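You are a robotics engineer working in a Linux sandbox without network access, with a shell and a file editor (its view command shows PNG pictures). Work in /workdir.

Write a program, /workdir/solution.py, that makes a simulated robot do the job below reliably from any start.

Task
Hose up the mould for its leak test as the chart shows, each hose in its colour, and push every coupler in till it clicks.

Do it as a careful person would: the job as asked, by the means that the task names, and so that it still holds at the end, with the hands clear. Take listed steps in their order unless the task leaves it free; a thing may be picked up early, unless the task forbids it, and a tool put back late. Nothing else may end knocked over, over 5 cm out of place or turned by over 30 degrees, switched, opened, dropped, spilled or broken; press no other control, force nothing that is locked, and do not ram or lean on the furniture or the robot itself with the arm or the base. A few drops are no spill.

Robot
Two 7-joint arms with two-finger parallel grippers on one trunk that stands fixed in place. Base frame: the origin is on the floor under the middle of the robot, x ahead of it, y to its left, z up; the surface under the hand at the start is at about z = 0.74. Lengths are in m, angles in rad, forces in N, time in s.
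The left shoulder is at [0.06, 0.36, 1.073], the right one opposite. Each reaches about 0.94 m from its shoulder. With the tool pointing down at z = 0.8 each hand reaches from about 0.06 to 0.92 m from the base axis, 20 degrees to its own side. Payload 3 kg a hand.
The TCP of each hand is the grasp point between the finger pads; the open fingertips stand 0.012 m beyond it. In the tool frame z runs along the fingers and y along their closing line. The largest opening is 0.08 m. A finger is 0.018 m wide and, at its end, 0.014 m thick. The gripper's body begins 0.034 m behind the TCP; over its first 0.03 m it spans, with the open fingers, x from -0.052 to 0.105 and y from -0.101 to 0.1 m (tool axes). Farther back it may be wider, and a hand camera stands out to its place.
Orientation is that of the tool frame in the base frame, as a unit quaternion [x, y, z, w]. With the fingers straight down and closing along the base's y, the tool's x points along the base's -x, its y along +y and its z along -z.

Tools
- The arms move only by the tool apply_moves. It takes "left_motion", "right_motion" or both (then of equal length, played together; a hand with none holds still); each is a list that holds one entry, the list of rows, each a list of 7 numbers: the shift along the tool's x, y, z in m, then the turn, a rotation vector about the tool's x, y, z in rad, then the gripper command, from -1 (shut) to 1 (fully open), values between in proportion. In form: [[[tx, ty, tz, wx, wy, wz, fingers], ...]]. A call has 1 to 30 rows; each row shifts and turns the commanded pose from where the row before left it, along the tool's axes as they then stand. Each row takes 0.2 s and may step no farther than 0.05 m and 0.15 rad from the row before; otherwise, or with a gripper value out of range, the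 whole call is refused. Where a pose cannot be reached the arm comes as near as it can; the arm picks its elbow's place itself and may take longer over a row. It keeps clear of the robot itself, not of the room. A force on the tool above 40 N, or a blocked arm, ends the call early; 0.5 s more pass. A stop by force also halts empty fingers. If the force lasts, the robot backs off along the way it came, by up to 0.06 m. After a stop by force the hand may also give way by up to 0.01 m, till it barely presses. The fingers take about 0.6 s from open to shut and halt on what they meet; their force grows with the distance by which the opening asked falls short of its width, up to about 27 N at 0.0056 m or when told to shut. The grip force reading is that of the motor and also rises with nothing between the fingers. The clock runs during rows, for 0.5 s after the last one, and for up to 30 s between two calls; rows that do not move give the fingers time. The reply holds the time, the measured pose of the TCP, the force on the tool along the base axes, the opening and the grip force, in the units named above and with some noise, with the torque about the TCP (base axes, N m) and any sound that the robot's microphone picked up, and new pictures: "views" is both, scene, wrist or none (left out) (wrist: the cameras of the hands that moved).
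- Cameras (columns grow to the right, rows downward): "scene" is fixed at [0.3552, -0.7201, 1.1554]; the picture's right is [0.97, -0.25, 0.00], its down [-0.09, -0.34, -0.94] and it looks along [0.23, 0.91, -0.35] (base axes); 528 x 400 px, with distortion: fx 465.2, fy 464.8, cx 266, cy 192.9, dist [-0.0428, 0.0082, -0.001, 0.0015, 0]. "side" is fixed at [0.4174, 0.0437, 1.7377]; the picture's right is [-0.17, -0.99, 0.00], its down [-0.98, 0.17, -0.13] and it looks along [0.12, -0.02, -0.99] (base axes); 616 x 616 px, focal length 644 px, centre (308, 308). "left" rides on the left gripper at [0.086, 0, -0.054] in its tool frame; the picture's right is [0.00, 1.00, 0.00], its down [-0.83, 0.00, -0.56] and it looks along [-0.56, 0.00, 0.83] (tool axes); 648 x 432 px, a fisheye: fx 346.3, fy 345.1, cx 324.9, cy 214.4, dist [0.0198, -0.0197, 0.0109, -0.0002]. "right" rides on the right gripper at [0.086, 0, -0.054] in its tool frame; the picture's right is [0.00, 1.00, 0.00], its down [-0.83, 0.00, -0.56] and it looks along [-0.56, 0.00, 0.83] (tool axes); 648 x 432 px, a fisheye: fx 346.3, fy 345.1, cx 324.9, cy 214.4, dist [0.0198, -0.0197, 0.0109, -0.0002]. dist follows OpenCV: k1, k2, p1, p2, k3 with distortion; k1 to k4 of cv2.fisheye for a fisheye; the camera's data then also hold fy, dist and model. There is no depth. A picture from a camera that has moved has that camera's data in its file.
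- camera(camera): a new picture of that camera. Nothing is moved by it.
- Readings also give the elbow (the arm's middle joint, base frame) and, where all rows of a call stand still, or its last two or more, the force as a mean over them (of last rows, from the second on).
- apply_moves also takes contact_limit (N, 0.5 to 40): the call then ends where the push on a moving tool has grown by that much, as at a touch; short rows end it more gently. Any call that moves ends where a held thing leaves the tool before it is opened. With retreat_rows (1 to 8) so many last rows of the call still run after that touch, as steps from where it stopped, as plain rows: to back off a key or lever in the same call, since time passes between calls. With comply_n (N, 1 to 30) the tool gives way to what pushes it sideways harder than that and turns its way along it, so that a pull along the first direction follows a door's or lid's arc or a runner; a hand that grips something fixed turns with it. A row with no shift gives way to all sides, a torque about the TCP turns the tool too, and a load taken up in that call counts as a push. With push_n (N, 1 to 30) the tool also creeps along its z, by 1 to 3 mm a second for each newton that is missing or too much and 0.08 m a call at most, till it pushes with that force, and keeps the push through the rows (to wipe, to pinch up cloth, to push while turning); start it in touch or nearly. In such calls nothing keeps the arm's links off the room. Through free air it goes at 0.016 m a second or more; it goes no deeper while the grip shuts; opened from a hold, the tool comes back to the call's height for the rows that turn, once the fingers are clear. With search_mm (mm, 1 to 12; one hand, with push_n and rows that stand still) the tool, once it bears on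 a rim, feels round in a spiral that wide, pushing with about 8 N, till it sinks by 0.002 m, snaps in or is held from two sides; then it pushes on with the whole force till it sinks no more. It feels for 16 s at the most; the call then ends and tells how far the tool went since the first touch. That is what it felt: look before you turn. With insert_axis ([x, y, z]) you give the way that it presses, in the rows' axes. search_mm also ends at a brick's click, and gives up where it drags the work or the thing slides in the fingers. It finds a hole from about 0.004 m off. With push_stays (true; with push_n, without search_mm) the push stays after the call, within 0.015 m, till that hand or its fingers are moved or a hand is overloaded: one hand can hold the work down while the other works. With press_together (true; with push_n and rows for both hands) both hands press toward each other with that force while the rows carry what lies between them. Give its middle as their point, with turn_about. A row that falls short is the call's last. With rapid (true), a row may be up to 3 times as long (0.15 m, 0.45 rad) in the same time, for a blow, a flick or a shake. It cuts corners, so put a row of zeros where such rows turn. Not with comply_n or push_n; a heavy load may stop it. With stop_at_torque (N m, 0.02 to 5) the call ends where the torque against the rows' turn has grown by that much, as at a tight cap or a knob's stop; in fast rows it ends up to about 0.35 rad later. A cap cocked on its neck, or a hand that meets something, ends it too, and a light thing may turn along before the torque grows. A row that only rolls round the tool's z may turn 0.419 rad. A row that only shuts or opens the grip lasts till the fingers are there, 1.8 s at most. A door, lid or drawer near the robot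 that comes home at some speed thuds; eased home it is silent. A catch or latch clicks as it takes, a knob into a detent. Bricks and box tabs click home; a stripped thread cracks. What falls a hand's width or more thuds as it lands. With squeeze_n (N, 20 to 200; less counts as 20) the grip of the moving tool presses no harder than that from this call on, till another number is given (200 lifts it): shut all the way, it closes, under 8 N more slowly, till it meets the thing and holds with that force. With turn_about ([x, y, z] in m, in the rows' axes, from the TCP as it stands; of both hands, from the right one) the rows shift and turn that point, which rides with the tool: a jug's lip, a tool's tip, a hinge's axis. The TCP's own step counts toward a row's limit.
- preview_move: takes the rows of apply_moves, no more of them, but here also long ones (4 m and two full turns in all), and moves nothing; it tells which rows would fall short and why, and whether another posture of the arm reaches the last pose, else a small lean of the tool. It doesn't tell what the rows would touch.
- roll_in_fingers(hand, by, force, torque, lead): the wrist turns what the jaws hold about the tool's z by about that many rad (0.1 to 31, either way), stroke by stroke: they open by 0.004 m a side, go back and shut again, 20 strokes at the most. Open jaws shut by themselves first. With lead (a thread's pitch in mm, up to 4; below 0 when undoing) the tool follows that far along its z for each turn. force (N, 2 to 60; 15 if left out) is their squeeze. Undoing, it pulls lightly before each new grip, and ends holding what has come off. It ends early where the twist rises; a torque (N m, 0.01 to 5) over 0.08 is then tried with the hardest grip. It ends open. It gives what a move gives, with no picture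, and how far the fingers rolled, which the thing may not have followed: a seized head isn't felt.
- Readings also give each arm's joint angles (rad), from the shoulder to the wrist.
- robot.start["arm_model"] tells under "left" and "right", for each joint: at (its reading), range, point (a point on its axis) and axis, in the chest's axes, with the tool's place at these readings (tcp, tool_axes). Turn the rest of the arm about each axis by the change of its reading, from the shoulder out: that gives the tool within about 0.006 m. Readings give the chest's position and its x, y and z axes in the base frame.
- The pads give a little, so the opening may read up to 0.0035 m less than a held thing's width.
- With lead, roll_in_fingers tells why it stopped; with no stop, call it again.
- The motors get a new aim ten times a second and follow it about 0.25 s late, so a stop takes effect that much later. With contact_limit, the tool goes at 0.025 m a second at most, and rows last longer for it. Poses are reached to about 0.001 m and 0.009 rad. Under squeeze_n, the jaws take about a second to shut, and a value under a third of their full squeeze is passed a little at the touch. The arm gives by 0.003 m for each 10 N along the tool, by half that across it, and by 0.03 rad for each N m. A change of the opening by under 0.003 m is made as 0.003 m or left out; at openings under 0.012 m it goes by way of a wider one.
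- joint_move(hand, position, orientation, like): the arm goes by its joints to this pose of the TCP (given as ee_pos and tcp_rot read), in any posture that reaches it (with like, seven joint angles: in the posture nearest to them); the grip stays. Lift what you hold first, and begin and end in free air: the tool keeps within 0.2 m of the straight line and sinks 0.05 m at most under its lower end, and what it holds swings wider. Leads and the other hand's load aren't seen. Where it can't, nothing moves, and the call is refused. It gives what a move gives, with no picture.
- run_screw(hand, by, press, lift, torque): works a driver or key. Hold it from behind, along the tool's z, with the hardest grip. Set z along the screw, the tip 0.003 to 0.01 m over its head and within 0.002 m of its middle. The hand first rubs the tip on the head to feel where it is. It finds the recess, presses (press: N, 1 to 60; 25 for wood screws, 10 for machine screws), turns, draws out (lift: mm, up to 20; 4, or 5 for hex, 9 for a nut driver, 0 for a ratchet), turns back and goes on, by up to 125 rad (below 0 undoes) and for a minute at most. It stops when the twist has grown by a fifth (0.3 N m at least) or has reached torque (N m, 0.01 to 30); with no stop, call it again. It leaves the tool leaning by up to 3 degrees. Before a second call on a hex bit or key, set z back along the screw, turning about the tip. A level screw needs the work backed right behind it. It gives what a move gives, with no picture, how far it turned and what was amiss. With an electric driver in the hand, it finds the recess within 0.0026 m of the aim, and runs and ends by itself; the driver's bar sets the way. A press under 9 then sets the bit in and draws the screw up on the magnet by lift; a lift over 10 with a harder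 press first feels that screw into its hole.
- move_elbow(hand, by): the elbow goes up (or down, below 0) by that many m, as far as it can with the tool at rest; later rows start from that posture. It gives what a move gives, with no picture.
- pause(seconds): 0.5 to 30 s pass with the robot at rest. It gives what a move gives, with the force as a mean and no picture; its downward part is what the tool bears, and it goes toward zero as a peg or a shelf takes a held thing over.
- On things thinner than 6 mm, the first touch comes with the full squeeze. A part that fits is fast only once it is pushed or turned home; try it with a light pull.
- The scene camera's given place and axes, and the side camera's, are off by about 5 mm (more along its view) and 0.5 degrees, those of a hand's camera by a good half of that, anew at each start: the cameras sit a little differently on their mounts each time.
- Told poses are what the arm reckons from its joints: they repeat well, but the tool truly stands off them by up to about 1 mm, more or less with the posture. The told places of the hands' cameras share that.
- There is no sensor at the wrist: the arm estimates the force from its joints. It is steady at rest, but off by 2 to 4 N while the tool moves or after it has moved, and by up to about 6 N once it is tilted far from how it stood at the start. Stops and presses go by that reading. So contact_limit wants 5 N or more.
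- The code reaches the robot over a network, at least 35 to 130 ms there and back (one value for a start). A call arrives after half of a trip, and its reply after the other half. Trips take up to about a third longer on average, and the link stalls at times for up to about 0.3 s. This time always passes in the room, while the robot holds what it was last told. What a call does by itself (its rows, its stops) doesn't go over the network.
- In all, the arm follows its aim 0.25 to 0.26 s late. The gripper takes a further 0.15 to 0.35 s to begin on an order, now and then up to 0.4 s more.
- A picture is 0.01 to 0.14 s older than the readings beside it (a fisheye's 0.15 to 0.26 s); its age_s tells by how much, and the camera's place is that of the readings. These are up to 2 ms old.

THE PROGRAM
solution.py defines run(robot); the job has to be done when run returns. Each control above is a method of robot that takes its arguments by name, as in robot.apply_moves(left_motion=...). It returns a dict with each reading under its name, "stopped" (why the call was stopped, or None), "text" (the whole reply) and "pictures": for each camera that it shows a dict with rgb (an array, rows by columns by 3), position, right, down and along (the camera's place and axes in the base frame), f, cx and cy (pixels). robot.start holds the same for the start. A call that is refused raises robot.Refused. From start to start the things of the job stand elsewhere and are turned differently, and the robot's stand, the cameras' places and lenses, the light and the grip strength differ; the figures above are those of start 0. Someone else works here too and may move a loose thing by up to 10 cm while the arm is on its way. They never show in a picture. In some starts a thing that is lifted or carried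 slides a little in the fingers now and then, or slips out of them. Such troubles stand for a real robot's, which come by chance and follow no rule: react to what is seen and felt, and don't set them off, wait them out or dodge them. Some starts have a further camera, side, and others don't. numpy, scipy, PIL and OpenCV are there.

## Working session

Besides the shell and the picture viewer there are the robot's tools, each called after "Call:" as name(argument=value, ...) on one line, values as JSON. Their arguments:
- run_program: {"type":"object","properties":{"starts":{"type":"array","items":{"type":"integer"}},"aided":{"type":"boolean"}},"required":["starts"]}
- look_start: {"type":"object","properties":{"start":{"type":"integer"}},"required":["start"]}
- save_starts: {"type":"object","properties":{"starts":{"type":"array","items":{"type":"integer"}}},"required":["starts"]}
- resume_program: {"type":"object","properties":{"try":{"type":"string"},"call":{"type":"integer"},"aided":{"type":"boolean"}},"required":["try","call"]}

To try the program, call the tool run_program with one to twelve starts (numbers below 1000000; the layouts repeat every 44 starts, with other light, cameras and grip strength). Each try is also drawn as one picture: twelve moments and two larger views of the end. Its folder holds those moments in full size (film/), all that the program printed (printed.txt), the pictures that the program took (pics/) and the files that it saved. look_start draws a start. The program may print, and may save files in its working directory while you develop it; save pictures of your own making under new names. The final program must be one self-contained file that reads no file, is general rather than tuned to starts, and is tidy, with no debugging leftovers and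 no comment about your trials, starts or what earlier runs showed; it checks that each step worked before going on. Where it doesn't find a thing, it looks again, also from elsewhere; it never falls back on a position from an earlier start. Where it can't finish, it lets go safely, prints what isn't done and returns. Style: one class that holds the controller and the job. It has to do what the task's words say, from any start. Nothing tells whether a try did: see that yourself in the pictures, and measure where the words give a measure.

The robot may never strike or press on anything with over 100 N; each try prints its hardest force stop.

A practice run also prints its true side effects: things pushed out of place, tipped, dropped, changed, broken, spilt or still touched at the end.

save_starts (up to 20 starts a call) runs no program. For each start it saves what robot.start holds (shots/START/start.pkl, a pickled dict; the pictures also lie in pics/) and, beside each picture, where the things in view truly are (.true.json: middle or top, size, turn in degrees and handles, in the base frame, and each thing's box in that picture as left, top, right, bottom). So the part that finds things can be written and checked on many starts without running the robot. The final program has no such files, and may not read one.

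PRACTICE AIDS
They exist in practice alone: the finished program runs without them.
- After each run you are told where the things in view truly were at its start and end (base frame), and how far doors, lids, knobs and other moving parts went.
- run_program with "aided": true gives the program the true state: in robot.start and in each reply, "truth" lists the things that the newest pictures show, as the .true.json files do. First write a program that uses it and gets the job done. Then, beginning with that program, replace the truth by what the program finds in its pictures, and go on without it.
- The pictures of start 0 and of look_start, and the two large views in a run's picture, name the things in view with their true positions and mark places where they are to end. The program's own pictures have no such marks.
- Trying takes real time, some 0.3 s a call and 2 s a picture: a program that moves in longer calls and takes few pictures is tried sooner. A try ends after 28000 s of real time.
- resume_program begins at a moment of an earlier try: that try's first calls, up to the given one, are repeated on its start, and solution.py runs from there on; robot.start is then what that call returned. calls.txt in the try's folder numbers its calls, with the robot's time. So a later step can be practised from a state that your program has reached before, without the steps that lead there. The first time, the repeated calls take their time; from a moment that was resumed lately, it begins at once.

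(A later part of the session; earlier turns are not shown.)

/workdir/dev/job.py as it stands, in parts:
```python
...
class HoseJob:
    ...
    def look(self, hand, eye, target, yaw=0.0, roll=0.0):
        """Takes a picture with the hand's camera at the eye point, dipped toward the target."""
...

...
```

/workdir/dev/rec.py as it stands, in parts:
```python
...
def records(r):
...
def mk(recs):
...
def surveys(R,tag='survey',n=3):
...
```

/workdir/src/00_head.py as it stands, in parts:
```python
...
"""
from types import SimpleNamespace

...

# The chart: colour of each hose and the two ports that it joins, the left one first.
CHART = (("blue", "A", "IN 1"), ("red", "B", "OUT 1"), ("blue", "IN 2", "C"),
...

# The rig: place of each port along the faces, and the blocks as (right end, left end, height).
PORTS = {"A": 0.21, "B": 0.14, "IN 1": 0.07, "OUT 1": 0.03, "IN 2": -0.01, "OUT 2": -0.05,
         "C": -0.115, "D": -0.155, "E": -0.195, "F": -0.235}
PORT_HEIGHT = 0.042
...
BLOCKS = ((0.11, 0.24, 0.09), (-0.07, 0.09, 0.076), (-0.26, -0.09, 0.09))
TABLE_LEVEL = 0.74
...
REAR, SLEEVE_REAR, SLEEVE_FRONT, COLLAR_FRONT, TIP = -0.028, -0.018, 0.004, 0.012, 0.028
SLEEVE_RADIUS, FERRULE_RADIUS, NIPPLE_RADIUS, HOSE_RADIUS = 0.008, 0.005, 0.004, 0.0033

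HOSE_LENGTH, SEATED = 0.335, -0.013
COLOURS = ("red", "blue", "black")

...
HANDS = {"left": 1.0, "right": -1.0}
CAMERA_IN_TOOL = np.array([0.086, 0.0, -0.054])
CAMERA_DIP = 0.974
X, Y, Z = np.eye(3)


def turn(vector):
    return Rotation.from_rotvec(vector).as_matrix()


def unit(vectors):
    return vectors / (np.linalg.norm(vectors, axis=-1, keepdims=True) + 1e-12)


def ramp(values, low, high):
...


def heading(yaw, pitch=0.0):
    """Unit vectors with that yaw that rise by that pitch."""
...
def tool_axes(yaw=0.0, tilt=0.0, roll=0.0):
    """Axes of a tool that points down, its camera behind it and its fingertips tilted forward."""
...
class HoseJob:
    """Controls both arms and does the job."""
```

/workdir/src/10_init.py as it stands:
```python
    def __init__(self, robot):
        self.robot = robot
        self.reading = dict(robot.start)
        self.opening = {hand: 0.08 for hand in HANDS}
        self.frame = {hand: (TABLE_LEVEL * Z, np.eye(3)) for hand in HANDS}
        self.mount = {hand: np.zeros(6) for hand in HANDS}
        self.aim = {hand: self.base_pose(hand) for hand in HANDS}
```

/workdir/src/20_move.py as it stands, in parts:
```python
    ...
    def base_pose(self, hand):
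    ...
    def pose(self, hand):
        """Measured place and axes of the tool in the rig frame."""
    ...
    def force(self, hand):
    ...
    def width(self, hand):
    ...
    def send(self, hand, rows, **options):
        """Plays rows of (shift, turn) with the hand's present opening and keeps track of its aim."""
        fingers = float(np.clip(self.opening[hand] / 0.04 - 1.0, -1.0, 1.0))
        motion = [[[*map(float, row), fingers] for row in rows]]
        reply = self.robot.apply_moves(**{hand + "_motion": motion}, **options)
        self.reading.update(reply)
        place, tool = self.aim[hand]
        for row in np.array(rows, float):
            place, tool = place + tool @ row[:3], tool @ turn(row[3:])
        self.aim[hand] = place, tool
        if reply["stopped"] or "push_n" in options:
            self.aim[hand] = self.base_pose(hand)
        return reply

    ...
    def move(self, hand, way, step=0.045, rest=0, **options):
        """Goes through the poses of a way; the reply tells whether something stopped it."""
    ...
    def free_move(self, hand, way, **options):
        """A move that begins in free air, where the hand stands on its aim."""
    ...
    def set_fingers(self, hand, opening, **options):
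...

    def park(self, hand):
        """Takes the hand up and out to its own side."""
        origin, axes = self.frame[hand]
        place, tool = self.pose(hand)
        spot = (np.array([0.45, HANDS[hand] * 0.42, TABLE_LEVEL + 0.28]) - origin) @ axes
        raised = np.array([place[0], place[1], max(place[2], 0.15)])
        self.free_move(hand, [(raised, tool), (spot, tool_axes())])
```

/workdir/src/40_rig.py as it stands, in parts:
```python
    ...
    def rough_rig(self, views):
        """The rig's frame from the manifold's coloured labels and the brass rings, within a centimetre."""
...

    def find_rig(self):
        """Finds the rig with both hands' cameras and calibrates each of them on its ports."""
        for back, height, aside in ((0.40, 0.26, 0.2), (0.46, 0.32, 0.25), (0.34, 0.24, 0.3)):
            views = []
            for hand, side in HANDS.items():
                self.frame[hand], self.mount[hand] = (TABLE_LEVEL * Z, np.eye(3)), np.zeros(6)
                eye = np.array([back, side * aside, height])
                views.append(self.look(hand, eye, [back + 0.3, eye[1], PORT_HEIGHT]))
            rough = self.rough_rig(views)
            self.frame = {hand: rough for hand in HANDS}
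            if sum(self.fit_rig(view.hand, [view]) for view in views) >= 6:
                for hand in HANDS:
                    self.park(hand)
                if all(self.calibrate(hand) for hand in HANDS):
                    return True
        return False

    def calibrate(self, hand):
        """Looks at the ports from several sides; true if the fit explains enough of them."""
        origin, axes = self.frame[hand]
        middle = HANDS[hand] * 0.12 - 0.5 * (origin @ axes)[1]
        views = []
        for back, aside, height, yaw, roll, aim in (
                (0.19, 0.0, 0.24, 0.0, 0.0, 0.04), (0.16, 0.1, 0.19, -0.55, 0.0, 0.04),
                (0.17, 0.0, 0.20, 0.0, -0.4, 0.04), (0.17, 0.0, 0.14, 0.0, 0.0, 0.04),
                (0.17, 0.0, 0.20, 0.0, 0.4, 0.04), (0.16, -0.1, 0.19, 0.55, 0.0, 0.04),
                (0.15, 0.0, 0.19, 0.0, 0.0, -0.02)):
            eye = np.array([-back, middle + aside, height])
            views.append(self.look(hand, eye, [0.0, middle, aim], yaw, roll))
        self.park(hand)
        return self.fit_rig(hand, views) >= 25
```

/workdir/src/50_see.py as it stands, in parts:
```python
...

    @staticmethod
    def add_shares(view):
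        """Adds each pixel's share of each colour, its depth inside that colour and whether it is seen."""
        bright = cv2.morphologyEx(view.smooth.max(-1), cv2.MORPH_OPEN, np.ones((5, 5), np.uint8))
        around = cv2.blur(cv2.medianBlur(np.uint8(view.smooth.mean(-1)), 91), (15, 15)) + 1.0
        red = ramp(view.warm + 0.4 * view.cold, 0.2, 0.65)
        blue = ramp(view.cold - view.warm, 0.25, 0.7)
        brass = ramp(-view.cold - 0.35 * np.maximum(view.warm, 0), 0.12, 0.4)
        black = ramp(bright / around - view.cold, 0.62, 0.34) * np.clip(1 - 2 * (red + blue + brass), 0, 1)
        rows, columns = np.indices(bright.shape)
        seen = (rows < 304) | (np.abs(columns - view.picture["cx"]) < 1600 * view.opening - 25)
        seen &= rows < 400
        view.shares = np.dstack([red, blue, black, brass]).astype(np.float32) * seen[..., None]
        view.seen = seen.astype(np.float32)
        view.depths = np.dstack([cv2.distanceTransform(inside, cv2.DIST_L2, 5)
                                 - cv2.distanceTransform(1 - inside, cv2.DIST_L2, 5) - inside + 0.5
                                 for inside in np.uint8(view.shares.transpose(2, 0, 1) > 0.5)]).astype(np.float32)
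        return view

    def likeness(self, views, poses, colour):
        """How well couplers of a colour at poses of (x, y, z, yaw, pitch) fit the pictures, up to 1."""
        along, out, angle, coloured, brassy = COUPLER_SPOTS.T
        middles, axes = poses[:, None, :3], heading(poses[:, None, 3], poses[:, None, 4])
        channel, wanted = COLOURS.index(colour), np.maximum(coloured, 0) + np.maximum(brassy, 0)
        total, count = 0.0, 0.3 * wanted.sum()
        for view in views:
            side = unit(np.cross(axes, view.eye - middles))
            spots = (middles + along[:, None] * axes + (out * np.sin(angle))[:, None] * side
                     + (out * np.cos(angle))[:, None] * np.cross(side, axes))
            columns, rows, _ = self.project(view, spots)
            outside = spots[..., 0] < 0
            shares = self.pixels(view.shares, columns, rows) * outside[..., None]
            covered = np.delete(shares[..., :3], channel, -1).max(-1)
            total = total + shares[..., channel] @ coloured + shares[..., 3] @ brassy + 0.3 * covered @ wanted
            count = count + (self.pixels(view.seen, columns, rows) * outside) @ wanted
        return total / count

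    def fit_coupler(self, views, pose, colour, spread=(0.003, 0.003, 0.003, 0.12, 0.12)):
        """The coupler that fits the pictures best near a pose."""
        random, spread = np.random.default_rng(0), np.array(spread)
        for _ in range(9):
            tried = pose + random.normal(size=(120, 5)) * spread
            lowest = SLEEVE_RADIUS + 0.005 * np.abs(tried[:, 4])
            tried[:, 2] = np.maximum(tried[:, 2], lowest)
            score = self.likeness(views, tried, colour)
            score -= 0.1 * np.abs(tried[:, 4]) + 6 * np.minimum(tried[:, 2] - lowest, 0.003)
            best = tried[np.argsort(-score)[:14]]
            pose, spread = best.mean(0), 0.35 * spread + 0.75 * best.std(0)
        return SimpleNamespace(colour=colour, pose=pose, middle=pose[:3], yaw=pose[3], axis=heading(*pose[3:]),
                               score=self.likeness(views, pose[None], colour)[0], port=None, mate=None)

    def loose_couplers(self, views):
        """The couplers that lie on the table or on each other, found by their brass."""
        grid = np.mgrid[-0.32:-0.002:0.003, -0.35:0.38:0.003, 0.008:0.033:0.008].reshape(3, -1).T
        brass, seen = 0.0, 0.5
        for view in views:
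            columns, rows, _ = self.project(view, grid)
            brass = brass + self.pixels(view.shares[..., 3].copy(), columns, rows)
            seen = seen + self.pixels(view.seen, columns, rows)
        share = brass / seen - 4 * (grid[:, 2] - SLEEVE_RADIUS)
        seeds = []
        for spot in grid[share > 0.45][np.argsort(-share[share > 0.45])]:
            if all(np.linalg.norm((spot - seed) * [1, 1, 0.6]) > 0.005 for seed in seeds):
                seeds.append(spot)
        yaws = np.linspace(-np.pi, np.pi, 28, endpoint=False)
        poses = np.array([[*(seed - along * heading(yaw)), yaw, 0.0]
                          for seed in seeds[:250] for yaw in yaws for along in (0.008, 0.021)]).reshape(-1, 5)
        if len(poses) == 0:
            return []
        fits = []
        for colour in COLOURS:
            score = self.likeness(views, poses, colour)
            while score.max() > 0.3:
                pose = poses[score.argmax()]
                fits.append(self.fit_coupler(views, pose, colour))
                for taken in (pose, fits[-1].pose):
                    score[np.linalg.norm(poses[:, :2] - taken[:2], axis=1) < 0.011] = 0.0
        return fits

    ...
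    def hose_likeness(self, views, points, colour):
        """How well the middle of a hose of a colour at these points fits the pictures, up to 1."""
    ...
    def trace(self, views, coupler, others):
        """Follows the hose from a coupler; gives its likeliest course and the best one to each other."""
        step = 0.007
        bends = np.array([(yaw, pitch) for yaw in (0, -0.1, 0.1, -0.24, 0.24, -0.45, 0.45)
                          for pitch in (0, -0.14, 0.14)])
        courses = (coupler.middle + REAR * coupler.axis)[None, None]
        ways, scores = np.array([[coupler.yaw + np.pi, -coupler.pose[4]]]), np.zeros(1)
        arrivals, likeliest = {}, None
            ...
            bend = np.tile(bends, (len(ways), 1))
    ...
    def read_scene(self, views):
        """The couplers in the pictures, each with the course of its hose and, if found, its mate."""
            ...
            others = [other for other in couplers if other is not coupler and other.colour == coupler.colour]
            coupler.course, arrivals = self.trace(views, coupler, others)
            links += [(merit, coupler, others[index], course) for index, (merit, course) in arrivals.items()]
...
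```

View /workdir/tmp/a.png

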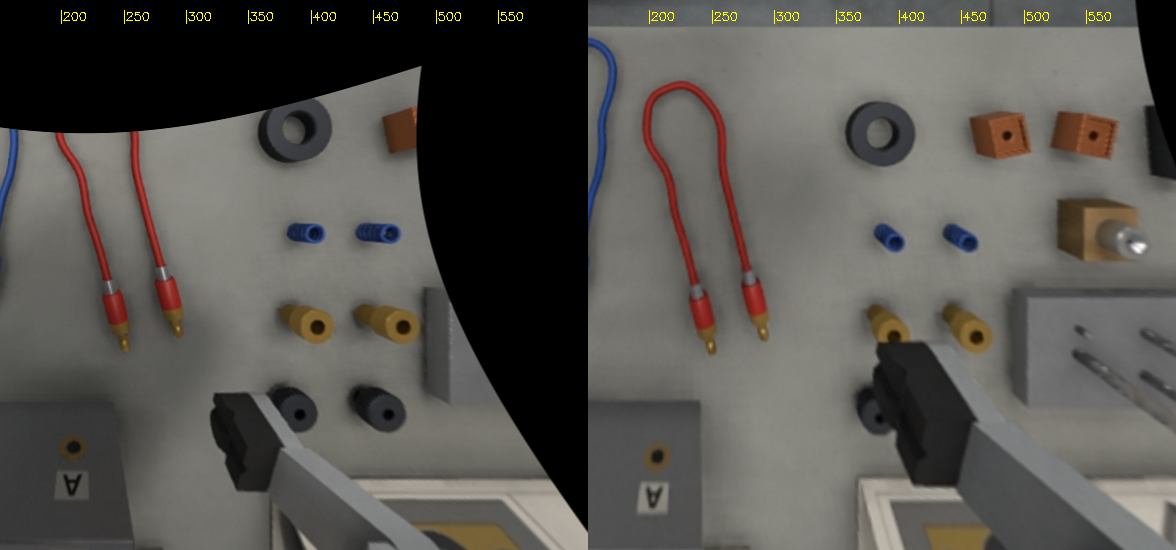

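```bash
cd /workdir && python3 - <<'E'
import re
s=open('src/00_head.py').read()
a=s.index('# The chart:');b=s.index('# The rig:')
s=s[:a]+'''# The chart's hoses in the order of work, from right to left. Each is plugged into its first port, and
# its loose end is laid down at `wait`, clear of the hoses before it, to be taken to the second port.
# Till its turn comes a hose belongs in its `lane`, with its first end at `spot`, where no plugged
# hose will cover it. `lift` is the height at which its first end is carried.
CHART = tuple(SimpleNamespace(colour=colour, first=first, second=second, wait=wait, lane=lane, spot=spot, lift=lift)
              for colour, first, second, wait, lane, spot, lift in (
                  ("black", "D", "E", -0.225, (-0.31, -0.105), -0.165, 0.15),
                  ("red", "F", "OUT 2", -0.08, (-0.122, 0.01), -0.095, 0.15),
                  ("blue", "C", "IN 2", 0.03, (-0.022, 0.115), 0.005, 0.15),
                  ("blue", "A", "IN 1", 0.11, (0.04, 0.235), 0.175, 0.15),
                  ("red", "OUT 1", "B", 0.14, (0.222, 0.36), 0.25, 0.33)))

'''+s[b:]
s=s.replace('''CAMERA_DIP = 0.974
''','''CAMERA_DIP = 0.974
SHOULDER = np.array([0.06, 0.36, 1.073])
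GRASP_HEIGHT, CARRY_HEIGHT = 0.0155, 0.075

# Points on the outline of a hand and its camera, in tool axes.
HAND_OUTLINE = np.array(
    [(x, y, z) for x, z in ((0.021, -0.037), (0.026, -0.055), (0.029, -0.07), (0.032, -0.085))
     for x in (-x, x) for y in np.linspace(-0.107, 0.107, 15)]
    + [(x, y, z) for x, z in ((-0.0525, -0.0455), (-0.04, -0.0455), (-0.0525, -0.06), (0.04, -0.045),
                              (0.055, -0.047), (0.07, -0.05), (0.088, -0.049), (0.099, -0.056), (0.109, -0.064))
       for y in (-0.016, 0.0, 0.016)])
''')
open('src/00_head.py','w').write(s)

s=open('src/40_rig.py').read()
a=s.index('    def find_rig(self)')
s=s[:a]+'''    def find_rig(self):
        """Finds the rig with both hands' cameras and calibrates each of them on its ports."""
        for back, height, aside in ((0.40, 0.26, 0.2), (0.46, 0.32, 0.25), (0.34, 0.24, 0.3)):
            views = []
            for hand, side in HANDS.items():
                self.frame[hand], self.mount[hand] = (TABLE_LEVEL * Z, np.eye(3)), np.zeros(6)
                eye = np.array([back, side * aside, height])
                views.append(self.look(hand, eye, [back + 0.3, eye[1], PORT_HEIGHT]))
            self.frame = dict.fromkeys(HANDS, self.rough_rig(views))
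            self.park("right")
            if all(self.calibrate(hand) for hand in HANDS):
                return True
        return False

    def calibrate(self, hand):
        """Looks at the ports from several sides; true if the fit explains enough of them."""
        origin, axes = self.frame[hand]
        middle = HANDS[hand] * 0.12 - 0.5 * (origin @ axes)[1]
        views, fitting = [], 0
        for back, aside, height, yaw, roll, aim in (
                (0.19, 0.0, 0.22, 0.0, 0.0, 0.04), (0.16, 0.1, 0.19, -0.55, 0.0, 0.04),
                (0.17, 0.0, 0.20, 0.0, -0.4, 0.04), (0.17, 0.0, 0.14, 0.0, 0.0, 0.04),
                (0.17, 0.0, 0.20, 0.0, 0.4, 0.04), (0.16, -0.1, 0.19, 0.55, 0.0, 0.04),
                (0.15, 0.0, 0.19, 0.0, 0.0, -0.02)):
            eye = np.array([-back, middle + aside, height])
            views.append(self.look(hand, eye, [0.0, middle, aim], yaw, roll))
            if len(views) in (2, 7):
                fitting = self.fit_rig(hand, views)
                if fitting < 2 * len(views):
                    break
        self.park(hand)
        return fitting >= 14

'''
open('src/40_rig.py','w').write(s)

s=open('src/50_see.py').read()
s=s.replace("view.seen = seen.astype(np.float32)","view.seen = np.float32(seen * ramp(np.abs(columns - view.picture[\"cx\"]), 350, 150))")
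s=s.replace("view.shares = np.dstack([red, blue, black, brass]).astype(np.float32) * seen[..., None]\n        view.seen = np.float32(seen * ramp(np.abs(columns - view.picture[\"cx\"]), 350, 150))",
"view.seen = np.float32(seen * ramp(np.abs(columns - view.picture[\"cx\"]), 350, 150))\n        shares = np.float32(np.dstack([red, blue, black, brass]))\n        view.shares = shares * view.seen[..., None]")
s=s.replace("np.uint8(view.shares.transpose(2, 0, 1) > 0.5)","np.uint8(shares.transpose(2, 0, 1) > 0.5)")
s=s.replace('''    def likeness(self''','''    @staticmethod
    def nearest(views, y):
        return sorted(views, key=lambda view: abs(view.eye[1] - y))[:5]

    def likeness(self''')
s=s.replace("random, spread = np.random.default_rng(0), np.array(spread)","random, spread, views = np.random.default_rng(0), np.array(spread), self.nearest(views, pose[1])")
s=s.replace("self.trace(views, coupler, others)","self.trace(self.nearest(views, coupler.middle[1]), coupler, others)")
s=s.replace("-0.35:0.38:0.003","-0.35:0.36:0.003")
s+='''    def survey(self, askew=0):
        """Looks over the whole table with both hands; each value of askew gives other viewpoints."""
        views, offset = [], 0.04 * np.sin(2.0 * askew)
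        for hand, side in HANDS.items():
            self.opening[hand] = 0.08
            places = [(y + offset, (index + askew) % 2) for index, y in enumerate(np.arange(-0.26, 0.32, 0.08))]
            for y, far in places[::-int(side)]:
                if self.hand_for(y) == hand:
                    eye, dip = ((-0.25, y, 0.29), 1.19) if far else ((-0.16, y, 0.22), 1.17)
                    views.append(self.look(hand, np.array(eye), eye + heading(0.0, -dip)))
            self.park(hand)
        return self.read_scene(views)

'''
open('src/50_see.py','w').write(s)
s=open('src/20_move.py').read()
s=s.replace('''    def park(self''','''    def hand_for(self, y):
        """The hand on whose side of the robot a place along the rig lies."""
        origin, axes = self.frame["left"]
        return "left" if (origin + y * axes[:, 1])[1] > 0 else "right"

    def park(self''')
s=s.replace('''        self.reading.update(reply)
''','''        self.reading.update(reply)
        self.heard += str(reply.get("heard") or "")
''')
open('src/20_move.py','w').write(s)
s=open('src/10_init.py').read()
s=s.replace('''        self.aim =''','''        self.heard = ""
        self.clicked = set()
        self.tries = Counter()
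        self.snags = []
        self.aim =''')
open('src/10_init.py','w').write(s)
s=open('src/00_head.py').read()
s=s.replace("from types import","from collections import Counter\nfrom itertools import product\nfrom types import")
open('src/00_head.py','w').write(s)
E
cat > src/60_plan.py <<'E'
    # ------------------------------------------------------------------ choosing a grasp

    @staticmethod
    def beads(coupler):
        """A coupler and its share of the hose as balls: place, radius, stiffness, distance from its middle."""
        along = np.arange(TIP - 0.002, REAR, -0.004)
        radii = np.select([along > COLLAR_FRONT, along > SLEEVE_REAR], [NIPPLE_RADIUS, SLEEVE_RADIUS], FERRULE_RADIUS)
        course = coupler.course[:len(coupler.course) // 2 + 1] if coupler.mate else coupler.course
        steps = np.arange(0, len(course) - 0.9, 0.5)
        hose = np.array([np.interp(steps, np.arange(len(course)), values) for values in course.T]).T
        places = np.r_[coupler.middle + along[:, None] * coupler.axis, hose]
        behind = np.r_[-along, -REAR + TRACE_STEP * steps]
        stiffness = 150 * (0.059 / np.maximum(behind + REAR, 0.018)) ** 3 if coupler.port else 0 * behind
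        return np.c_[places, np.r_[radii, HOSE_RADIUS + 0 * steps], np.maximum(stiffness, 60), behind]

    def strain(self, hand, place, tool):
        """Grows from 0 to 1 as a pose of the tool nears the end of the arm's reach."""
        origin, axes = self.frame[hand]
        flange = origin + axes @ (place - 0.207 * tool[:, 2])
        return ramp(np.linalg.norm(flange - SHOULDER * [1, HANDS[hand], 1]), 0.775, 0.805)

    def plan_grasp(self, hand, coupler, scene, behind=(0.009, 0.012, 0.006), port=None):
        """The grasp at one of these distances behind a coupler's middle that has the least in its way."""
        own = self.beads(coupler)
        others = [self.beads(other) for other in scene if other is not coupler] + self.snags
        best = SimpleNamespace(cost=np.inf)
        for rank, distance in enumerate(behind):
            if distance > own[-3, 5]:
                break
            front, point, rear = (np.array([np.interp(distance + shift, own[:, 5], values) for values in own[:, :3].T])
                                  for shift in (-0.006, 0.0, 0.006))
            yaw = np.arctan2(*(front - rear)[1::-1])
            balls = np.concatenate([own] + others)
            held = np.arange(len(balls)) < len(own)
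            held &= np.abs(balls[:, 5] - distance) < 0.03
            near = np.linalg.norm(balls[:, :3] - point, axis=1) < 0.14
            for skew, tilt in product((0, -0.14, 0.14, -0.28, 0.28, -0.42, 0.42), (0.35, 0.24, 0.44)):
                tool = tool_axes(yaw + skew, tilt + np.clip(coupler.pose[4], -0.1, 0.1) * (distance < 0.02))
                place = point + 0.007 * Z
                place[2] = max(place[2], GRASP_HEIGHT)
                cost = 0.9 * abs(skew) + abs(tilt - 0.35) + 0.04 * rank + 4 * self.strain(hand, place, tool)
                if port:
                    cost += 4 * self.strain(hand, np.array([-0.023, PORTS[port], 0.05]), tool_axes(0.0, tilt))
                if cost < best.cost:
                    grasp = self.fit_fingers(place, tool, balls[near], held[near])
                    if cost + grasp.cost < best.cost:
                        best = grasp
                        best.cost += cost
                        best.hand, best.coupler, best.behind = hand, coupler, distance
        return best

    @staticmethod
    def fit_fingers(place, tool, balls, held):
        """The best opening, sideways offset and slant of the way in for a tool that grasps at a place."""
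        outline = place + HAND_OUTLINE @ tool.T
        for right, left, height in BLOCKS:
            if np.any((outline[:, 0] > -0.002) & (outline[:, 2] < height + 0.002)
                      & (outline[:, 1] > right - 0.012) & (outline[:, 1] < left + 0.012)):
                return SimpleNamespace(cost=np.inf)
        gaps = cKDTree(outline).query(balls[:, :3])[0] - balls[:, 3]
        brushing = 100 * np.maximum(0.004 - gaps, 0).max()
        local = (balls[:, :3] - place) @ tool
        close = (np.abs(local[:, 0]) < 0.014 + balls[:, 3]) & (local[:, 2] < 0.012 + balls[:, 3])
        (x, y, z), radii, stiffness, held = local[close].T, balls[close, 3], balls[close, 4], held[close]
        options = np.array(list(product((0.03, 0.025, 0.021, 0.038), (0, -0.003, 0.003, -0.006, 0.006),
                                        (0, -0.012, 0.012))))
        opening, offset, slant = options.T[..., None]
        beside = np.abs(x) - 0.009
        passing = np.abs(y - offset - slant * ramp(0.012 - z, 0.014, 0.028))
        across = np.abs(passing - opening / 2 - 0.007) - 0.007
        gaps = (np.hypot(np.maximum(across, 0), np.maximum(beside, 0)) + np.minimum(np.maximum(across, beside), 0)
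                - radii)
        landing = 400 * np.maximum(np.where(held, 0.004, 0.003) - gaps, 0) * np.where(held, 0.6, 1)
        level = ramp(beside - radii, 0.002, -0.001) * ~held
        pinching = 4.0 * level * (passing < opening / 2 + 0.007)
        outer = opening / 2 + 0.014 + 0.012 * ramp(z, 0.003, -0.035)
        pushing = level * stiffness * np.maximum(outer + radii - np.abs(y - offset), 0) / 7
        costs = (np.maximum(landing, pinching).max(1, initial=0) + pushing.max(1, initial=0)
                 + np.abs(options - [0.03, 0, 0]) @ [8, 40, 20])
        opening, offset, slant = options[costs.argmin()]
        return SimpleNamespace(cost=costs.min() + brushing, place=place + offset * tool[:, 1], tool=tool,
                               opening=opening, slant=slant * tool[:, 1])

E
cat > src/70_act.py <<'E'
    # ------------------------------------------------------------------ handling a hose

    @staticmethod
    def way_out(grasp, length):
        """The poses by which the fingers leave a grasp, ending that far up along the tool."""
        return [(grasp.place + share * grasp.slant - rise * grasp.tool[:, 2], grasp.tool)
                for share, rise in ((0, 0.014), (1, 0.028), (1, length))]

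    def take(self, grasp):
        """Grasps as planned if the coupler still lies there; true if the fingers then hold what they should."""
        hand, coupler = grasp.hand, grasp.coupler
        low, middle, over = self.way_out(grasp, 0.075)
        self.opening[hand] = grasp.opening
        reply = self.free_move(hand, [(over[0] + 0.09 * Z, grasp.tool), over], rest=2, views="wrist")
        if reply["stopped"] or not self.still_there(self.view(hand, reply), grasp):
            return False
        self.move(hand, [middle, low, (grasp.place, grasp.tool)], step=0.01, contact_limit=12)
        if self.pose(hand)[0][2] > grasp.place[2] + 0.0025:
            self.note_snag(grasp)
        else:
            self.set_fingers(hand, 0.0)
            on_sleeve = grasp.behind < -SLEEVE_REAR
            if (0.0132 < self.width(hand) < 0.0165) if on_sleeve else (0.003 < self.width(hand) < 0.011):
                grasp.tip = (coupler.middle + TIP * coupler.axis - self.pose(hand)[0]) @ grasp.tool
                return True
            self.note_snag(grasp)
            self.set_fingers(hand, grasp.opening)
        self.free_move(hand, [middle, over], step=0.02)
        return False

    def still_there(self, view, grasp):
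        """Whether a close picture shows the coupler or hose where the survey had it."""
        views, coupler = [self.add_shares(view)], grasp.coupler
        if grasp.behind > -SLEEVE_REAR:
            beads = self.beads(coupler)
            points = beads[np.abs(beads[:, 5] - grasp.behind) < 0.02, :3]
            return self.hose_likeness(views, points, coupler.colour).mean() > 0.0
        found = self.fit_coupler(views, coupler.pose, coupler.colour, (0.003, 0.002, 0.0, 0.05, 0.0))
        shift = (found.middle - coupler.middle) @ turn(coupler.yaw * Z)
        return found.score > 0.3 and abs(shift[0]) < 0.005 and abs(shift[1]) < 0.003

    def note_snag(self, grasp):
        """Marks where the fingertips came down in vain, so that the next grasp is another."""
        tips = [grasp.place + 0.01 * grasp.tool[:, 2] + side * (grasp.opening / 2 + 0.012) * grasp.tool[:, 1]
                for side in (-1, 1)]
        self.snags.append(np.array([[*tip, 0.0, 0.0, 1.0] for tip in tips]))

    def holds(self, hand):
        return self.width(hand) > 0.003

    def let_go(self, hand, opening=0.026):
        """Opens the fingers and draws them straight out."""
        self.aim[hand] = self.base_pose(hand)
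        self.set_fingers(hand, opening)
        place, tool = self.pose(hand)
        self.free_move(hand, [(place - 0.07 * tool[:, 2], tool)], step=0.02)

    @staticmethod
    def level(grasp):
        """The tool's axes that point the held coupler at the faces, and the way from the tool to its tip."""
        pitch = grasp.coupler.pose[4]
        tilt = np.arccos(-grasp.tool[2, 2])
        tool = tool_axes(0.0, tilt - pitch)
        rise = (grasp.tool @ grasp.tip)[2] - (grasp.behind + TIP) * np.sin(pitch)
        return tool, np.array([grasp.behind + TIP + rise * np.sin(pitch), 0.0, rise])

    def swing(self, grasp, y, height):
        """Lifts the held end till the other one hangs below it, and lays that one down again beside y."""
        tool, place = self.level(grasp)[0], self.pose(grasp.hand)[0]
        ahead = -0.085 + 0.065 * ramp(height, 0.15, 0.3)
        back = min(place[0] - 0.02, -0.07)
        way = [] if grasp.coupler.port else self.way_out(grasp, 0.04)
        way += [(np.array([back, place[1], height]), grasp.tool), (np.array([ahead, y, height]), tool),
                (np.array([-0.095, y, 0.13]), tool), (np.array([-0.075, y, CARRY_HEIGHT]), tool)]
        return not self.move(grasp.hand, way, step=0.018)["stopped"] and self.holds(grasp.hand)

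    def put_down(self, grasp, x, y):
        """Sets the held coupler on the table and lets go."""
        hand, (tool, _) = grasp.hand, self.level(grasp)
        if self.holds(hand):
            place = self.pose(hand)[0]
            self.free_move(hand, [(np.array([min(place[0], -0.055), place[1], max(place[2], CARRY_HEIGHT)]), tool),
                                  (np.array([x, y, CARRY_HEIGHT]), tool)], step=0.018)
            self.move(hand, [(np.array([x, y, GRASP_HEIGHT + 0.0005]), tool)], step=0.01, contact_limit=10)
        self.let_go(hand)

    def insert(self, grasp, port):
        """Brings the held coupler before a port and pushes it in; true if it clicked."""
        hand, (tool, tip) = grasp.hand, self.level(grasp)
        front = np.array([-0.007, PORTS[port], PORT_HEIGHT]) - tip
        place = self.pose(hand)[0]
        way = [(np.array([min(place[0], front[0] - 0.008), place[1], CARRY_HEIGHT]), tool),
               (np.array([front[0] - 0.008, front[1], CARRY_HEIGHT]), tool), (front - 0.004 * X, tool), (front, tool)]
        if self.move(hand, way, step=0.014, rest=2)["stopped"] or not self.holds(hand):
            return False
        self.move(hand, [(front + 0.016 * X, tool)], step=0.005, contact_limit=6)
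        return self.push_home(hand, port)

    def push_home(self, hand, port):
        """Pushes the held coupler on, feeling round for the bore if need be; true if it clicked."""
        if not self.holds(hand):
            return False
        self.heard = ""
        self.send(hand, [[0.0] * 6] * 5, push_n=23, search_mm=7, insert_axis=(X @ self.pose(hand)[1]).tolist())
        if "snap" in self.heard:
            self.clicked.add(port)
        return "snap" in self.heard

    def plug(self, grasp, port, wait=None, lift=None):
        """Takes a coupler to a port; with wait, the hose's other end is laid down there on the way."""
        hand, coupler = grasp.hand, grasp.coupler
        if not self.take(grasp):
            return
        if wait is None:
            ready = not self.move(hand, self.way_out(grasp, 0.055), step=0.014)["stopped"]
            back = (min(coupler.middle[0], -0.05) - grasp.behind, coupler.middle[1])
        else:
            back = (-0.09, wait - np.sign(wait - PORTS[port]) * HANGING_GAP)
            ready = self.swing(grasp, back[1], lift)
        if ready and self.insert(grasp, port):
            self.let_go(hand)
            return
        place, tool = self.pose(hand)
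        self.free_move(hand, [(place - 0.02 * X, tool)], step=0.008)
        self.put_down(grasp, *back)

    def lay_out(self, grasp, y):
        """Takes a hose by one end and lays it down straight, with that end at y."""
        if self.take(grasp):
            if grasp.coupler.port:
                place, tool = self.pose(grasp.hand)
                self.move(grasp.hand, [(place - 0.03 * X, tool)], step=0.005)
                self.clicked.discard(grasp.coupler.port)
            self.swing(grasp, y, 0.17)
            self.put_down(grasp, -0.1, y)

    def drag(self, grasp, shift):
        """Draws a hose over the table by that shift."""
        if self.take(grasp):
            lifted = grasp.place + 0.012 * Z
            self.move(grasp.hand, [(lifted, grasp.tool)], step=0.006)
            self.move(grasp.hand, [(lifted + shift, grasp.tool), (lifted + shift - 0.008 * Z, grasp.tool)],
                      step=0.01, contact_limit=9)
            self.let_go(grasp.hand, 0.02)

    def press(self, grasp):
        """Pushes a coupler home that already sits in its port."""
        if self.take(grasp):
            self.push_home(grasp.hand, grasp.coupler.port)
            if self.pose(grasp.hand)[0][0] + grasp.behind > SEATED - 0.002:
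                self.clicked.add(grasp.coupler.port)
            self.let_go(grasp.hand)

E
cat > src/80_job.py <<'E'
    # ------------------------------------------------------------------ the job

    @staticmethod
    def handedness(coupler):
        """1 for the left end of a hose's bend, -1 for the right end."""
        steps = np.diff(coupler.course[::2, :2], axis=0)
        ways = np.unwrap(np.arctan2(steps[:, 1], steps[:, 0]))
        return 1.0 if ways[-1] > ways[0] else -1.0

    def is_tidy(self, coupler, lane):
        """Whether a loose hose lies in its lane, flat, untwisted and pointing at the faces."""
        if coupler.mate is None:
            return False
        across = np.r_[coupler.course[:, 1], coupler.middle[1], coupler.mate.middle[1]]
        gap = self.handedness(coupler) * (coupler.middle - coupler.mate.middle) @ heading(coupler.yaw + np.pi / 2)
        return (lane[0] < across.min() and across.max() < lane[1] and gap > 0.02
                and max(abs(coupler.yaw), abs(coupler.mate.yaw)) < 0.8)

    def loose_hoses(self, scene, waiting):
        """For each hose of the chart that is still waiting, the ends of a loose hose, the first end first."""
        found = {}
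        for colour in COLOURS:
            ends = [c for c in scene if c.colour == colour and not c.port and not (c.mate and c.mate.port)]
            hoses = [[c, c.mate] for c in ends if c.mate and c.middle[1] < c.mate.middle[1]]
            wanted = [hose for hose in waiting if hose.colour == colour]
            single = [c for c in ends if not c.mate]
            if len(hoses) < len(wanted) and len(single) in (1, 2):
                hoses.append(single)
            hoses.sort(key=lambda pair: np.mean([c.middle[1] for c in pair]))
            if len(hoses) == len(wanted):
                for hose, pair in zip(wanted, hoses):
                    side = np.sign(hose.wait - PORTS[hose.first])
                    found[hose.first] = sorted(pair, key=lambda c: side * (self.handedness(c) if c.mate else c.middle[1]))
        return found

    def attempt(self, kind, hose, limit):
        """Counts an attempt unless that many have been made."""
        self.tries[kind, hose.first] += 1
        return self.tries[kind, hose.first] <= limit

    def tidy(self, hose, ends, scene):
        """Lays a loose hose out in its lane by the end that is best to grasp; false if none is free."""
        side, choices = np.sign(hose.wait - PORTS[hose.first]), []
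        for index, end in enumerate(ends):
            y = hose.spot + index * side * HANGING_GAP
            grasp = self.plan_grasp(self.hand_for((end.middle[1] + y) / 2), end, scene)
            choices.append((grasp.cost + 0.4 * index, y, grasp))
        cost, y, grasp = min(choices, key=lambda choice: choice[0])
        if cost > CLEAR_GRASP or not self.attempt("tidy", hose, 3):
            return False
        self.lay_out(grasp, y)
        return True

    def pull_free(self, hose, end, goal, scene):
        """Draws an end that can't be grasped toward a goal by its hose; false if no part of that is free."""
        hand = self.hand_for((end.middle[1] + goal[1]) / 2)
        grasp = self.plan_grasp(hand, end, scene, behind=np.arange(0.023, 0.17, 0.009))
        if grasp.cost > CLEAR_GRASP + 1 or not self.attempt("drag", hose, 5):
            return False
        shift = np.append(goal - end.middle[:2], 0.0)
        self.drag(grasp, unit(shift) * np.clip(1.2 * np.linalg.norm(shift), 0.035, 0.08))
        return True

    def finish_hose(self, hose, plugged, port, scene):
        """Works on a hose that is in at one end; false if nothing can be done with what was seen."""
        single = [c for c in scene if c.colour == hose.colour and not c.port and not c.mate]
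        end = plugged.mate or (single[0] if len(single) == 1 else None)
        if end is None:
            return False
        if not end.port:
            grasp = self.plan_grasp(self.hand_for((end.middle[1] + PORTS[port]) / 2), end, scene, port=port)
            if grasp.cost < CLEAR_GRASP and self.attempt("second", hose, 6):
                self.plug(grasp, port)
                return True
            if self.tries["drag", hose.first] < 2 * (1 + self.tries["unplug", hose.first]):
                if self.pull_free(hose, end, np.array([-0.07, hose.wait]), scene):
                    return True
        grasp = self.plan_grasp(self.hand_for((plugged.middle[1] + hose.spot) / 2), plugged, scene)
        if grasp.cost == np.inf or not self.attempt("unplug", hose, 2):
            return False
        side = np.sign(hose.wait - PORTS[hose.first])
        self.lay_out(grasp, hose.spot + (plugged.port == hose.second) * side * HANGING_GAP)
        return True

    def start_hose(self, waiting, scene):
        """Clears the lanes, then plugs the next hose in at one end; false if nothing can be done."""
        loose = self.loose_hoses(scene, waiting)
        untidy = [hose for hose in waiting[::-1]
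                  if hose.first in loose and not self.is_tidy(loose[hose.first][0], hose.lane)]
        if any(self.tidy(hose, loose[hose.first], scene) for hose in untidy):
            return True
        for hose in untidy:
            if self.tries["tidy", hose.first] < 3 and self.pull_free(
                    hose, loose[hose.first][0], np.array([-0.11, hose.spot]), scene):
                return True
        hose = waiting[0]
        if hose.first not in loose:
            return False
        end = loose[hose.first][0]
        grasp = self.plan_grasp(self.hand_for((end.middle[1] + PORTS[hose.first]) / 2), end, scene, port=hose.first)
        if grasp.cost < CLEAR_GRASP and self.attempt("first", hose, 7):
            self.plug(grasp, hose.first, hose.wait, hose.lift)
            return True
        return (self.tidy(hose, loose[hose.first], scene)
                or self.pull_free(hose, end, np.array([-0.11, hose.spot]), scene))

    def faults(self, scene):
        """The hoses of the chart that are not seen to be in at both ends, clicked home."""
        ports = {coupler.port: coupler for coupler in scene if coupler.port}
        return [hose for hose in CHART if not all(
            name in ports and name in self.clicked and ports[name].colour == hose.colour
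            and ports[name].middle[0] > SEATED - 0.003 for name in (hose.first, hose.second))]

    def step(self, scene, hoses):
        """Does the next thing for these unfinished hoses; false if nothing can be done."""
        ports = {coupler.port: coupler for coupler in scene if coupler.port}
        waiting = []
        for hose in hoses:
            inside = [ports[name] for name in (hose.first, hose.second) if name in ports]
            for end in inside:
                if end.port not in self.clicked or end.middle[0] <= SEATED - 0.003:
                    grasp = self.plan_grasp(self.hand_for(end.middle[1]), end, scene)
                    if grasp.cost < np.inf and self.attempt("press", hose, 4):
                        self.press(grasp)
                        return True
            if len(inside) == 1:
                port = hose.second if inside[0].port == hose.first else hose.first
                return self.finish_hose(hose, inside[0], port, scene)
            if not inside:
                waiting.append(hose)
        return bool(waiting) and self.start_hose(waiting, scene)

    def work(self):
        """Looks and acts in turn till the job is seen to be done; gives the hoses that are not."""
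        if not self.find_rig():
            return list(CHART)
        idle, given_up = 0, []
        for _ in range(60):
            scene = self.survey(idle)
            faults = self.faults(scene)
            hoses = [hose for hose in faults if hose not in given_up]
            if not hoses:
                break
            snags = len(self.snags)
            idle = 0 if self.step(scene, hoses) else idle + 1
            if len(self.snags) == snags:
                self.snags = []
            for hand in HANDS:
                self.park(hand)
            if idle == 4:
                idle, given_up = 0, given_up + hoses[:1]
        return faults


def run(robot):
    job = HoseJob(robot)
    for hose in job.work():
        print(f"Not done: the {hose.colour} hose from {hose.first} to {hose.second}.")
E
python3 - <<'E'
s=open('/workdir/src/00_head.py').read()
s=s.replace('''HOSE_LENGTH, SEATED = 0.335, -0.013
''','''HOSE_LENGTH, TRACE_STEP = 0.336, 0.007
SEATED = -0.013
HANGING_GAP = 0.06
CLEAR_GRASP = 2.2
''')
open('/workdir/src/00_head.py','w').write(s)
s=open('/workdir/src/50_see.py').read()
s=s.replace("        step = 0.007\n","        step = TRACE_STEP\n")
open('/workdir/src/50_see.py','w').write(s)
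s=open('/workdir/src/20_move.py').read()
s=s.replace('''        raised = np.array([place[0], place[1], max(place[2], 0.15)])
        self.free_move(hand, [(raised, tool), (spot, tool_axes())])
''','''        if np.linalg.norm(place - spot) > 0.03:
            raised = np.array([place[0], place[1], max(place[2], 0.15)])
            self.free_move(hand, [(raised, tool), (spot, tool_axes())])
''')
open('/workdir/src/20_move.py','w').write(s)
E
cat > dev/spy.py <<'E'
import pickle, time, traceback
np.set_printoptions(precision=1, suppress=True, linewidth=170)
_LOG = open('log.txt', 'w'); _REC = open('views.pkl', 'wb')
def log(*a): print(*a, file=_LOG, flush=True)
def _c(c): return '%s%s(%.0f,%.0f,%.0f y%.0f p%.0f s%.2f)' % (c.colour[:3], '@' + c.port if c.port else '', *(c.middle * 1e3), np.degrees(c.yaw), np.degrees(c.pose[4]), c.score)
def _g(g): return 'cost %.2f' % g.cost + ('' if g.cost == np.inf else ' %s %s b%.0f at%s yaw%.0f tilt%.0f open%.0f slant%.0f' % (g.hand[0], _c(g.coupler), g.behind * 1e3, g.place * 1e3, np.degrees(np.arctan2(-g.tool[0, 1], g.tool[1, 1])), np.degrees(np.arccos(-g.tool[2, 2])), g.opening * 1e3, g.slant[1] * 1e3))
class _Count:
    def __init__(self, robot): self.r = robot; self.start = robot.start; self.n = 0
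    def __getattr__(self, k):
        def f(**kw): self.n += 1; return getattr(self.r, k)(**kw)
        return f
class Spy(HoseJob):
    calls = 0; tag = 'cal'; truth = None; cycle = 0
    def send(self, hand, rows, **options):
        r = super().send(hand, rows, **options); self.calls += 1
        if r.get('truth'): self.truth = r['truth']
        stop = r['stopped'] and ('TOUCH' if 'as was asked' in r['stopped'] else 'FORCE40' if 'passed its limit' in r['stopped'] else 'SANK' if 'sank' in r['stopped'] else 'STOP:' + r['stopped'][:130])
        if self.tag not in ('cal', 'survey', 'park') or stop or r.get('heard'):
            log('   ', self.calls, 't=%.0f' % r['t'], self.tag, hand[0], self.pose(hand)[0] * 1e3, 'F', self.force(hand), 'w%.1f' % (self.width(hand) * 1e3), stop or '', r.get('heard') or '')
        return r
    def view(self, hand, reply):
        v = super().view(hand, reply)
        p = {k: x for k, x in v.picture.items() if k != 'rgb'}
        pickle.dump(dict(call=self.calls, cycle=self.cycle, tag=self.tag, hand=hand, picture=p, frame=self.frame[hand], mount=self.mount[hand], reading={k: x for k, x in self.reading.items() if k.startswith(hand)}, truth=reply.get('truth')), _REC); _REC.flush()
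        return v
    def fit_rig(self, hand, views):
        n = super().fit_rig(hand, views); log('RIG', hand, len(views), n, self.frame[hand][0] * 1e3, self.mount[hand] * 1e3); return n
    def survey(self, askew=0):
        self.cycle += 1; self.tag = 'survey'; S = super().survey(askew); done = set(); out = []
        for c in sorted(S, key=lambda c: c.middle[1]):
            if id(c) in done: continue
            done |= {id(c), id(c.mate)}
            if c.port and c.mate and c.mate.port: out.append('%s=%s[%.0f %.0f s%.2f %.2f m%.2f]' % (c.port, c.mate.port, c.middle[0] * 1e3, c.mate.middle[0] * 1e3, c.score, c.mate.score, c.merit))
            else: out.append(_c(c) + ('~' + _c(c.mate) + 'm%.2f' % c.merit if c.mate else '~NONE'))
        log('SURVEY', self.cycle, 'call', self.calls, 't=%.0f' % self.reading['t'], len(S), ' | '.join(out)); return S
    def plan_grasp(self, *a, **k):
        g = super().plan_grasp(*a, **k); log('  plan', _g(g), _c(a[1]) if g.cost == np.inf else ''); return g
    def still_there(self, view, grasp):
        ok = super().still_there(view, grasp)
        if grasp.behind < .018:
            c = grasp.coupler; f = self.fit_coupler([view], c.pose, c.colour, (0.003, 0.002, 0.0, 0.05, 0.0)); log('  there', ok, (f.middle - c.middle) @ turn(c.yaw * Z) * 1e3, '%.2f' % f.score)
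        return ok
def _wrap(name, loud):
    def f(self, *a, **k):
        old = self.tag; self.tag = name
        if loud: log('ACT', self.cycle, name, _g(a[0]), *a[1:])
        r = getattr(HoseJob, name)(self, *a, **k); self.tag = old
        if r is False: log('  FAILED', name)
        return r
    setattr(Spy, name, f)
for _n in ('plug', 'lay_out', 'drag', 'press'): _wrap(_n, True)
for _n in ('take', 'swing', 'put_down', 'insert', 'push_home', 'let_go', 'park'): _wrap(_n, False)
def run(robot):
    job = Spy(robot)
    try: left = job.work()
    except Exception: log('CRASH', traceback.format_exc()); raise
    log('END', 't=%.0f' % job.reading['t'], 'cycles', job.cycle, [h.first for h in left], dict(job.tries))
E
cd dev && python3 build.py spy && cat > m2.py <<'E'
from rec import *
import time
for d,k in (('012_start6',0),('012_start23',0),('012_start21',1),('012_start25',0),('012_start8',0)):
    R=records('/workdir/runs/'+d);S=surveys(R,n=4);j,V=mk(S[0]+S[1]);t=time.time();C=j.read_scene(V);print(d,len(C),'%.1f'%(time.time()-t))
    t=time.time()
    for c in sorted(C,key=lambda c:c.middle[1]):
        g=j.plan_grasp(j.hand_for(c.middle[1]),c,C)
        print('  ',c.colour,(c.middle*1e3).round(),'yaw %.0f'%np.degrees(c.yaw),'s%.2f'%c.score,c.mate is not None and 'm%.2f'%c.merit,j.handedness(c),'cost %.2f'%g.cost,*(g.cost<99 and (g.opening,g.behind,g.slant.round(3)) or ()))
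    print('%.1f'%(time.time()-t))
E
python3 m2.py
```

```text
012_start6 10 6.4
   black [ -43. -244.    8.] yaw -57 s0.77 m0.20 -1.0 cost inf
   black [ -22. -231.    8.] yaw -66 s0.72 m0.20 1.0 cost inf
   red [ -72. -131.    8.] yaw 12 s0.71 m0.59 -1.0 cost 3.12 0.03 0.012 [-0.  0.  0.]
   red [-78. -91.   8.] yaw 11 s0.83 m0.59 1.0 cost 4.32 0.03 0.009 [-0.  0.  0.]
   blue [-53.  -4.   8.] yaw 21 s0.80 m0.57 -1.0 cost 0.00 0.03 0.009 [-0.  0.  0.]
   blue [-68.  36.   8.] yaw 21 s0.83 m0.57 1.0 cost 0.00 0.03 0.009 [-0.  0.  0.]
   blue [-111.  102.    8.] yaw 6 s0.84 m0.58 -1.0 cost 0.00 0.03 0.009 [-0.  0.  0.]
   blue [-116.  144.    8.] yaw 6 s0.85 m0.58 1.0 cost 0.00 0.03 0.009 [-0.  0.  0.]
   red [-88. 205.   8.] yaw 21 s0.84 m0.59 -1.0 cost 0.00 0.03 0.009 [-0.  0.  0.]
   red [-103.  244.    8.] yaw 21 s0.84 m0.59 1.0 cost 0.00 0.03 0.009 [-0.  0.  0.]
0.1
012_start23 10 6.4
   black [-105. -216.    8.] yaw -78 s0.71 m0.14 -1.0 cost 3.69 0.021 0.012 [0. 0. 0.]
   black [ -83. -215.    8.] yaw -90 s0.73 m0.14 1.0 cost inf
   red [ -79. -120.    9.] yaw -12 s0.73 m0.57 1.0 cost 4.48 0.03 0.006 [0. 0. 0.]
   red [-88. -81.  10.] yaw 23 s0.75 m0.57 -1.0 cost 2.77 0.021 0.012 [-0.    -0.012 -0.   ]
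   blue [-87.   1.   8.] yaw 5 s0.81 m0.57 -1.0 cost 0.00 0.03 0.009 [-0.  0.  0.]
   blue [-90.  43.   8.] yaw 5 s0.81 m0.57 1.0 cost 0.00 0.03 0.009 [-0.  0.  0.]
   blue [-73.  89.   8.] yaw -18 s0.82 m0.56 -1.0 cost 0.00 0.03 0.009 [0. 0. 0.]
   blue [-62. 129.   9.] yaw -17 s0.84 m0.56 1.0 cost 0.00 0.03 0.009 [0. 0. 0.]
   red [-176.  169.    9.] yaw -29 s0.89 m0.62 -1.0 cost 2.85 0.021 0.012 [0. 0. 0.]
   red [-156.  205.    9.] yaw -29 s0.90 m0.62 1.0 cost 0.00 0.03 0.009 [0. 0. 0.]
0.2
012_start21 10 6.2
   black [ -86. -235.    8.] yaw 14 s0.79 m0.34 -1.0 cost 0.00 0.03 0.009 [-0.  0.  0.]
   black [ -97. -194.    8.] yaw 14 s0.81 m0.34 1.0 cost 0.00 0.03 0.009 [-0.  0.  0.]
   red [ -82. -105.    8.] yaw -6 s0.87 m0.65 -1.0 cost 0.00 0.03 0.009 [0. 0. 0.]
   red [-77. -63.   8.] yaw -7 s0.86 m0.65 1.0 cost 0.00 0.03 0.009 [0. 0. 0.]
   blue [-73.  -6.   8.] yaw -8 s0.80 m0.55 -1.0 cost 0.00 0.03 0.009 [0. 0. 0.]
   blue [-68.  36.   8.] yaw -7 s0.79 m0.55 1.0 cost 0.00 0.03 0.009 [0. 0. 0.]
   blue [-61. 118.   8.] yaw -10 s0.81 m0.49 -1.0 cost 0.00 0.03 0.009 [0. 0. 0.]
   blue [-52. 173.   8.] yaw -5 s0.78 m0.49 1.0 cost 0.00 0.03 0.009 [0. 0. 0.]
   red [-91. 277.   8.] yaw 27 s0.74 m0.62 1.0 cost 3.83 0.021 0.006 [-0.  0.  0.]
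   red [-111.  290.    8.] yaw 57 s0.74 m0.62 -1.0 cost 4.58 0.038 0.012 [-0.  0.  0.]
0.1
012_start25 10 6.5
   black [-117. -297.    8.] yaw -82 s0.72 False 1.0 cost 2.51 0.021 0.006 [0. 0. 0.]
   black [ -89. -289.    9.] yaw -61 s0.67 False -1.0 cost 2.57 0.021 0.006 [0. 0. 0.]
   red [-116. -109.    9.] yaw -43 s0.84 m0.61 1.0 cost 4.94 0.038 0.009 [0. 0. 0.]
   red [-106.  -88.    8.] yaw -14 s0.87 m0.61 -1.0 cost 4.97 0.038 0.012 [0. 0. 0.]
   blue [-63. -38.   8.] yaw 13 s0.82 m0.45 -1.0 cost 0.69 0.03 0.009 [-0.001  0.012  0.   ]
   blue [-73.   3.   8.] yaw 13 s0.83 m0.45 1.0 cost 0.14 0.03 0.009 [-0.  0.  0.]
   blue [-58. 114.   8.] yaw -3 s0.85 m0.57 -1.0 cost 0.04 0.025 0.009 [0. 0. 0.]
   blue [-55. 153.   8.] yaw -4 s0.84 m0.57 1.0 cost 0.04 0.025 0.009 [0. 0. 0.]
   red [-170.  166.   15.] yaw -54 s0.90 m0.64 1.0 cost 0.19 0.03 0.006 [0. 0. 0.]
   red [-137.  213.    9.] yaw -14 s0.91 m0.64 -1.0 cost 0.00 0.03 0.009 [0. 0. 0.]
0.2
012_start8 10 6.2
   black [-120. -255.    8.] yaw -19 s0.81 m0.41 -1.0 cost 0.00 0.03 0.009 [0. 0. 0.]
   black [-106. -215.    8.] yaw -19 s0.82 m0.41 1.0 cost 0.00 0.03 0.009 [0. 0. 0.]
   red [-106. -124.   10.] yaw -55 s0.87 m0.60 1.0 cost 2.15 0.021 0.009 [0. 0. 0.]
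   red [ -83. -101.    8.] yaw -26 s0.84 m0.60 -1.0 cost 1.91 0.025 0.006 [0. 0. 0.]
   blue [-96. -18.  10.] yaw 10 s0.82 m0.55 -1.0 cost 1.27 0.021 0.009 [-0.  0.  0.]
   blue [-95.  13.   9.] yaw 2 s0.82 m0.55 1.0 cost 1.27 0.021 0.009 [-0.  0.  0.]
   blue [-64. 103.   8.] yaw -2 s0.83 m0.58 -1.0 cost 0.00 0.03 0.009 [0. 0. 0.]
   blue [-63. 144.   8.] yaw -2 s0.81 m0.58 1.0 cost 0.00 0.03 0.009 [0. 0. 0.]
   red [-162.  171.    8.] yaw 1 s0.90 m0.64 -1.0 cost 2.64 0.021 0.009 [-0.  0.  0.]
   red [-163.  213.    8.] yaw 0 s0.90 m0.64 1.0 cost 0.00 0.03 0.009 [-0.  0.  0.]
0.1
```

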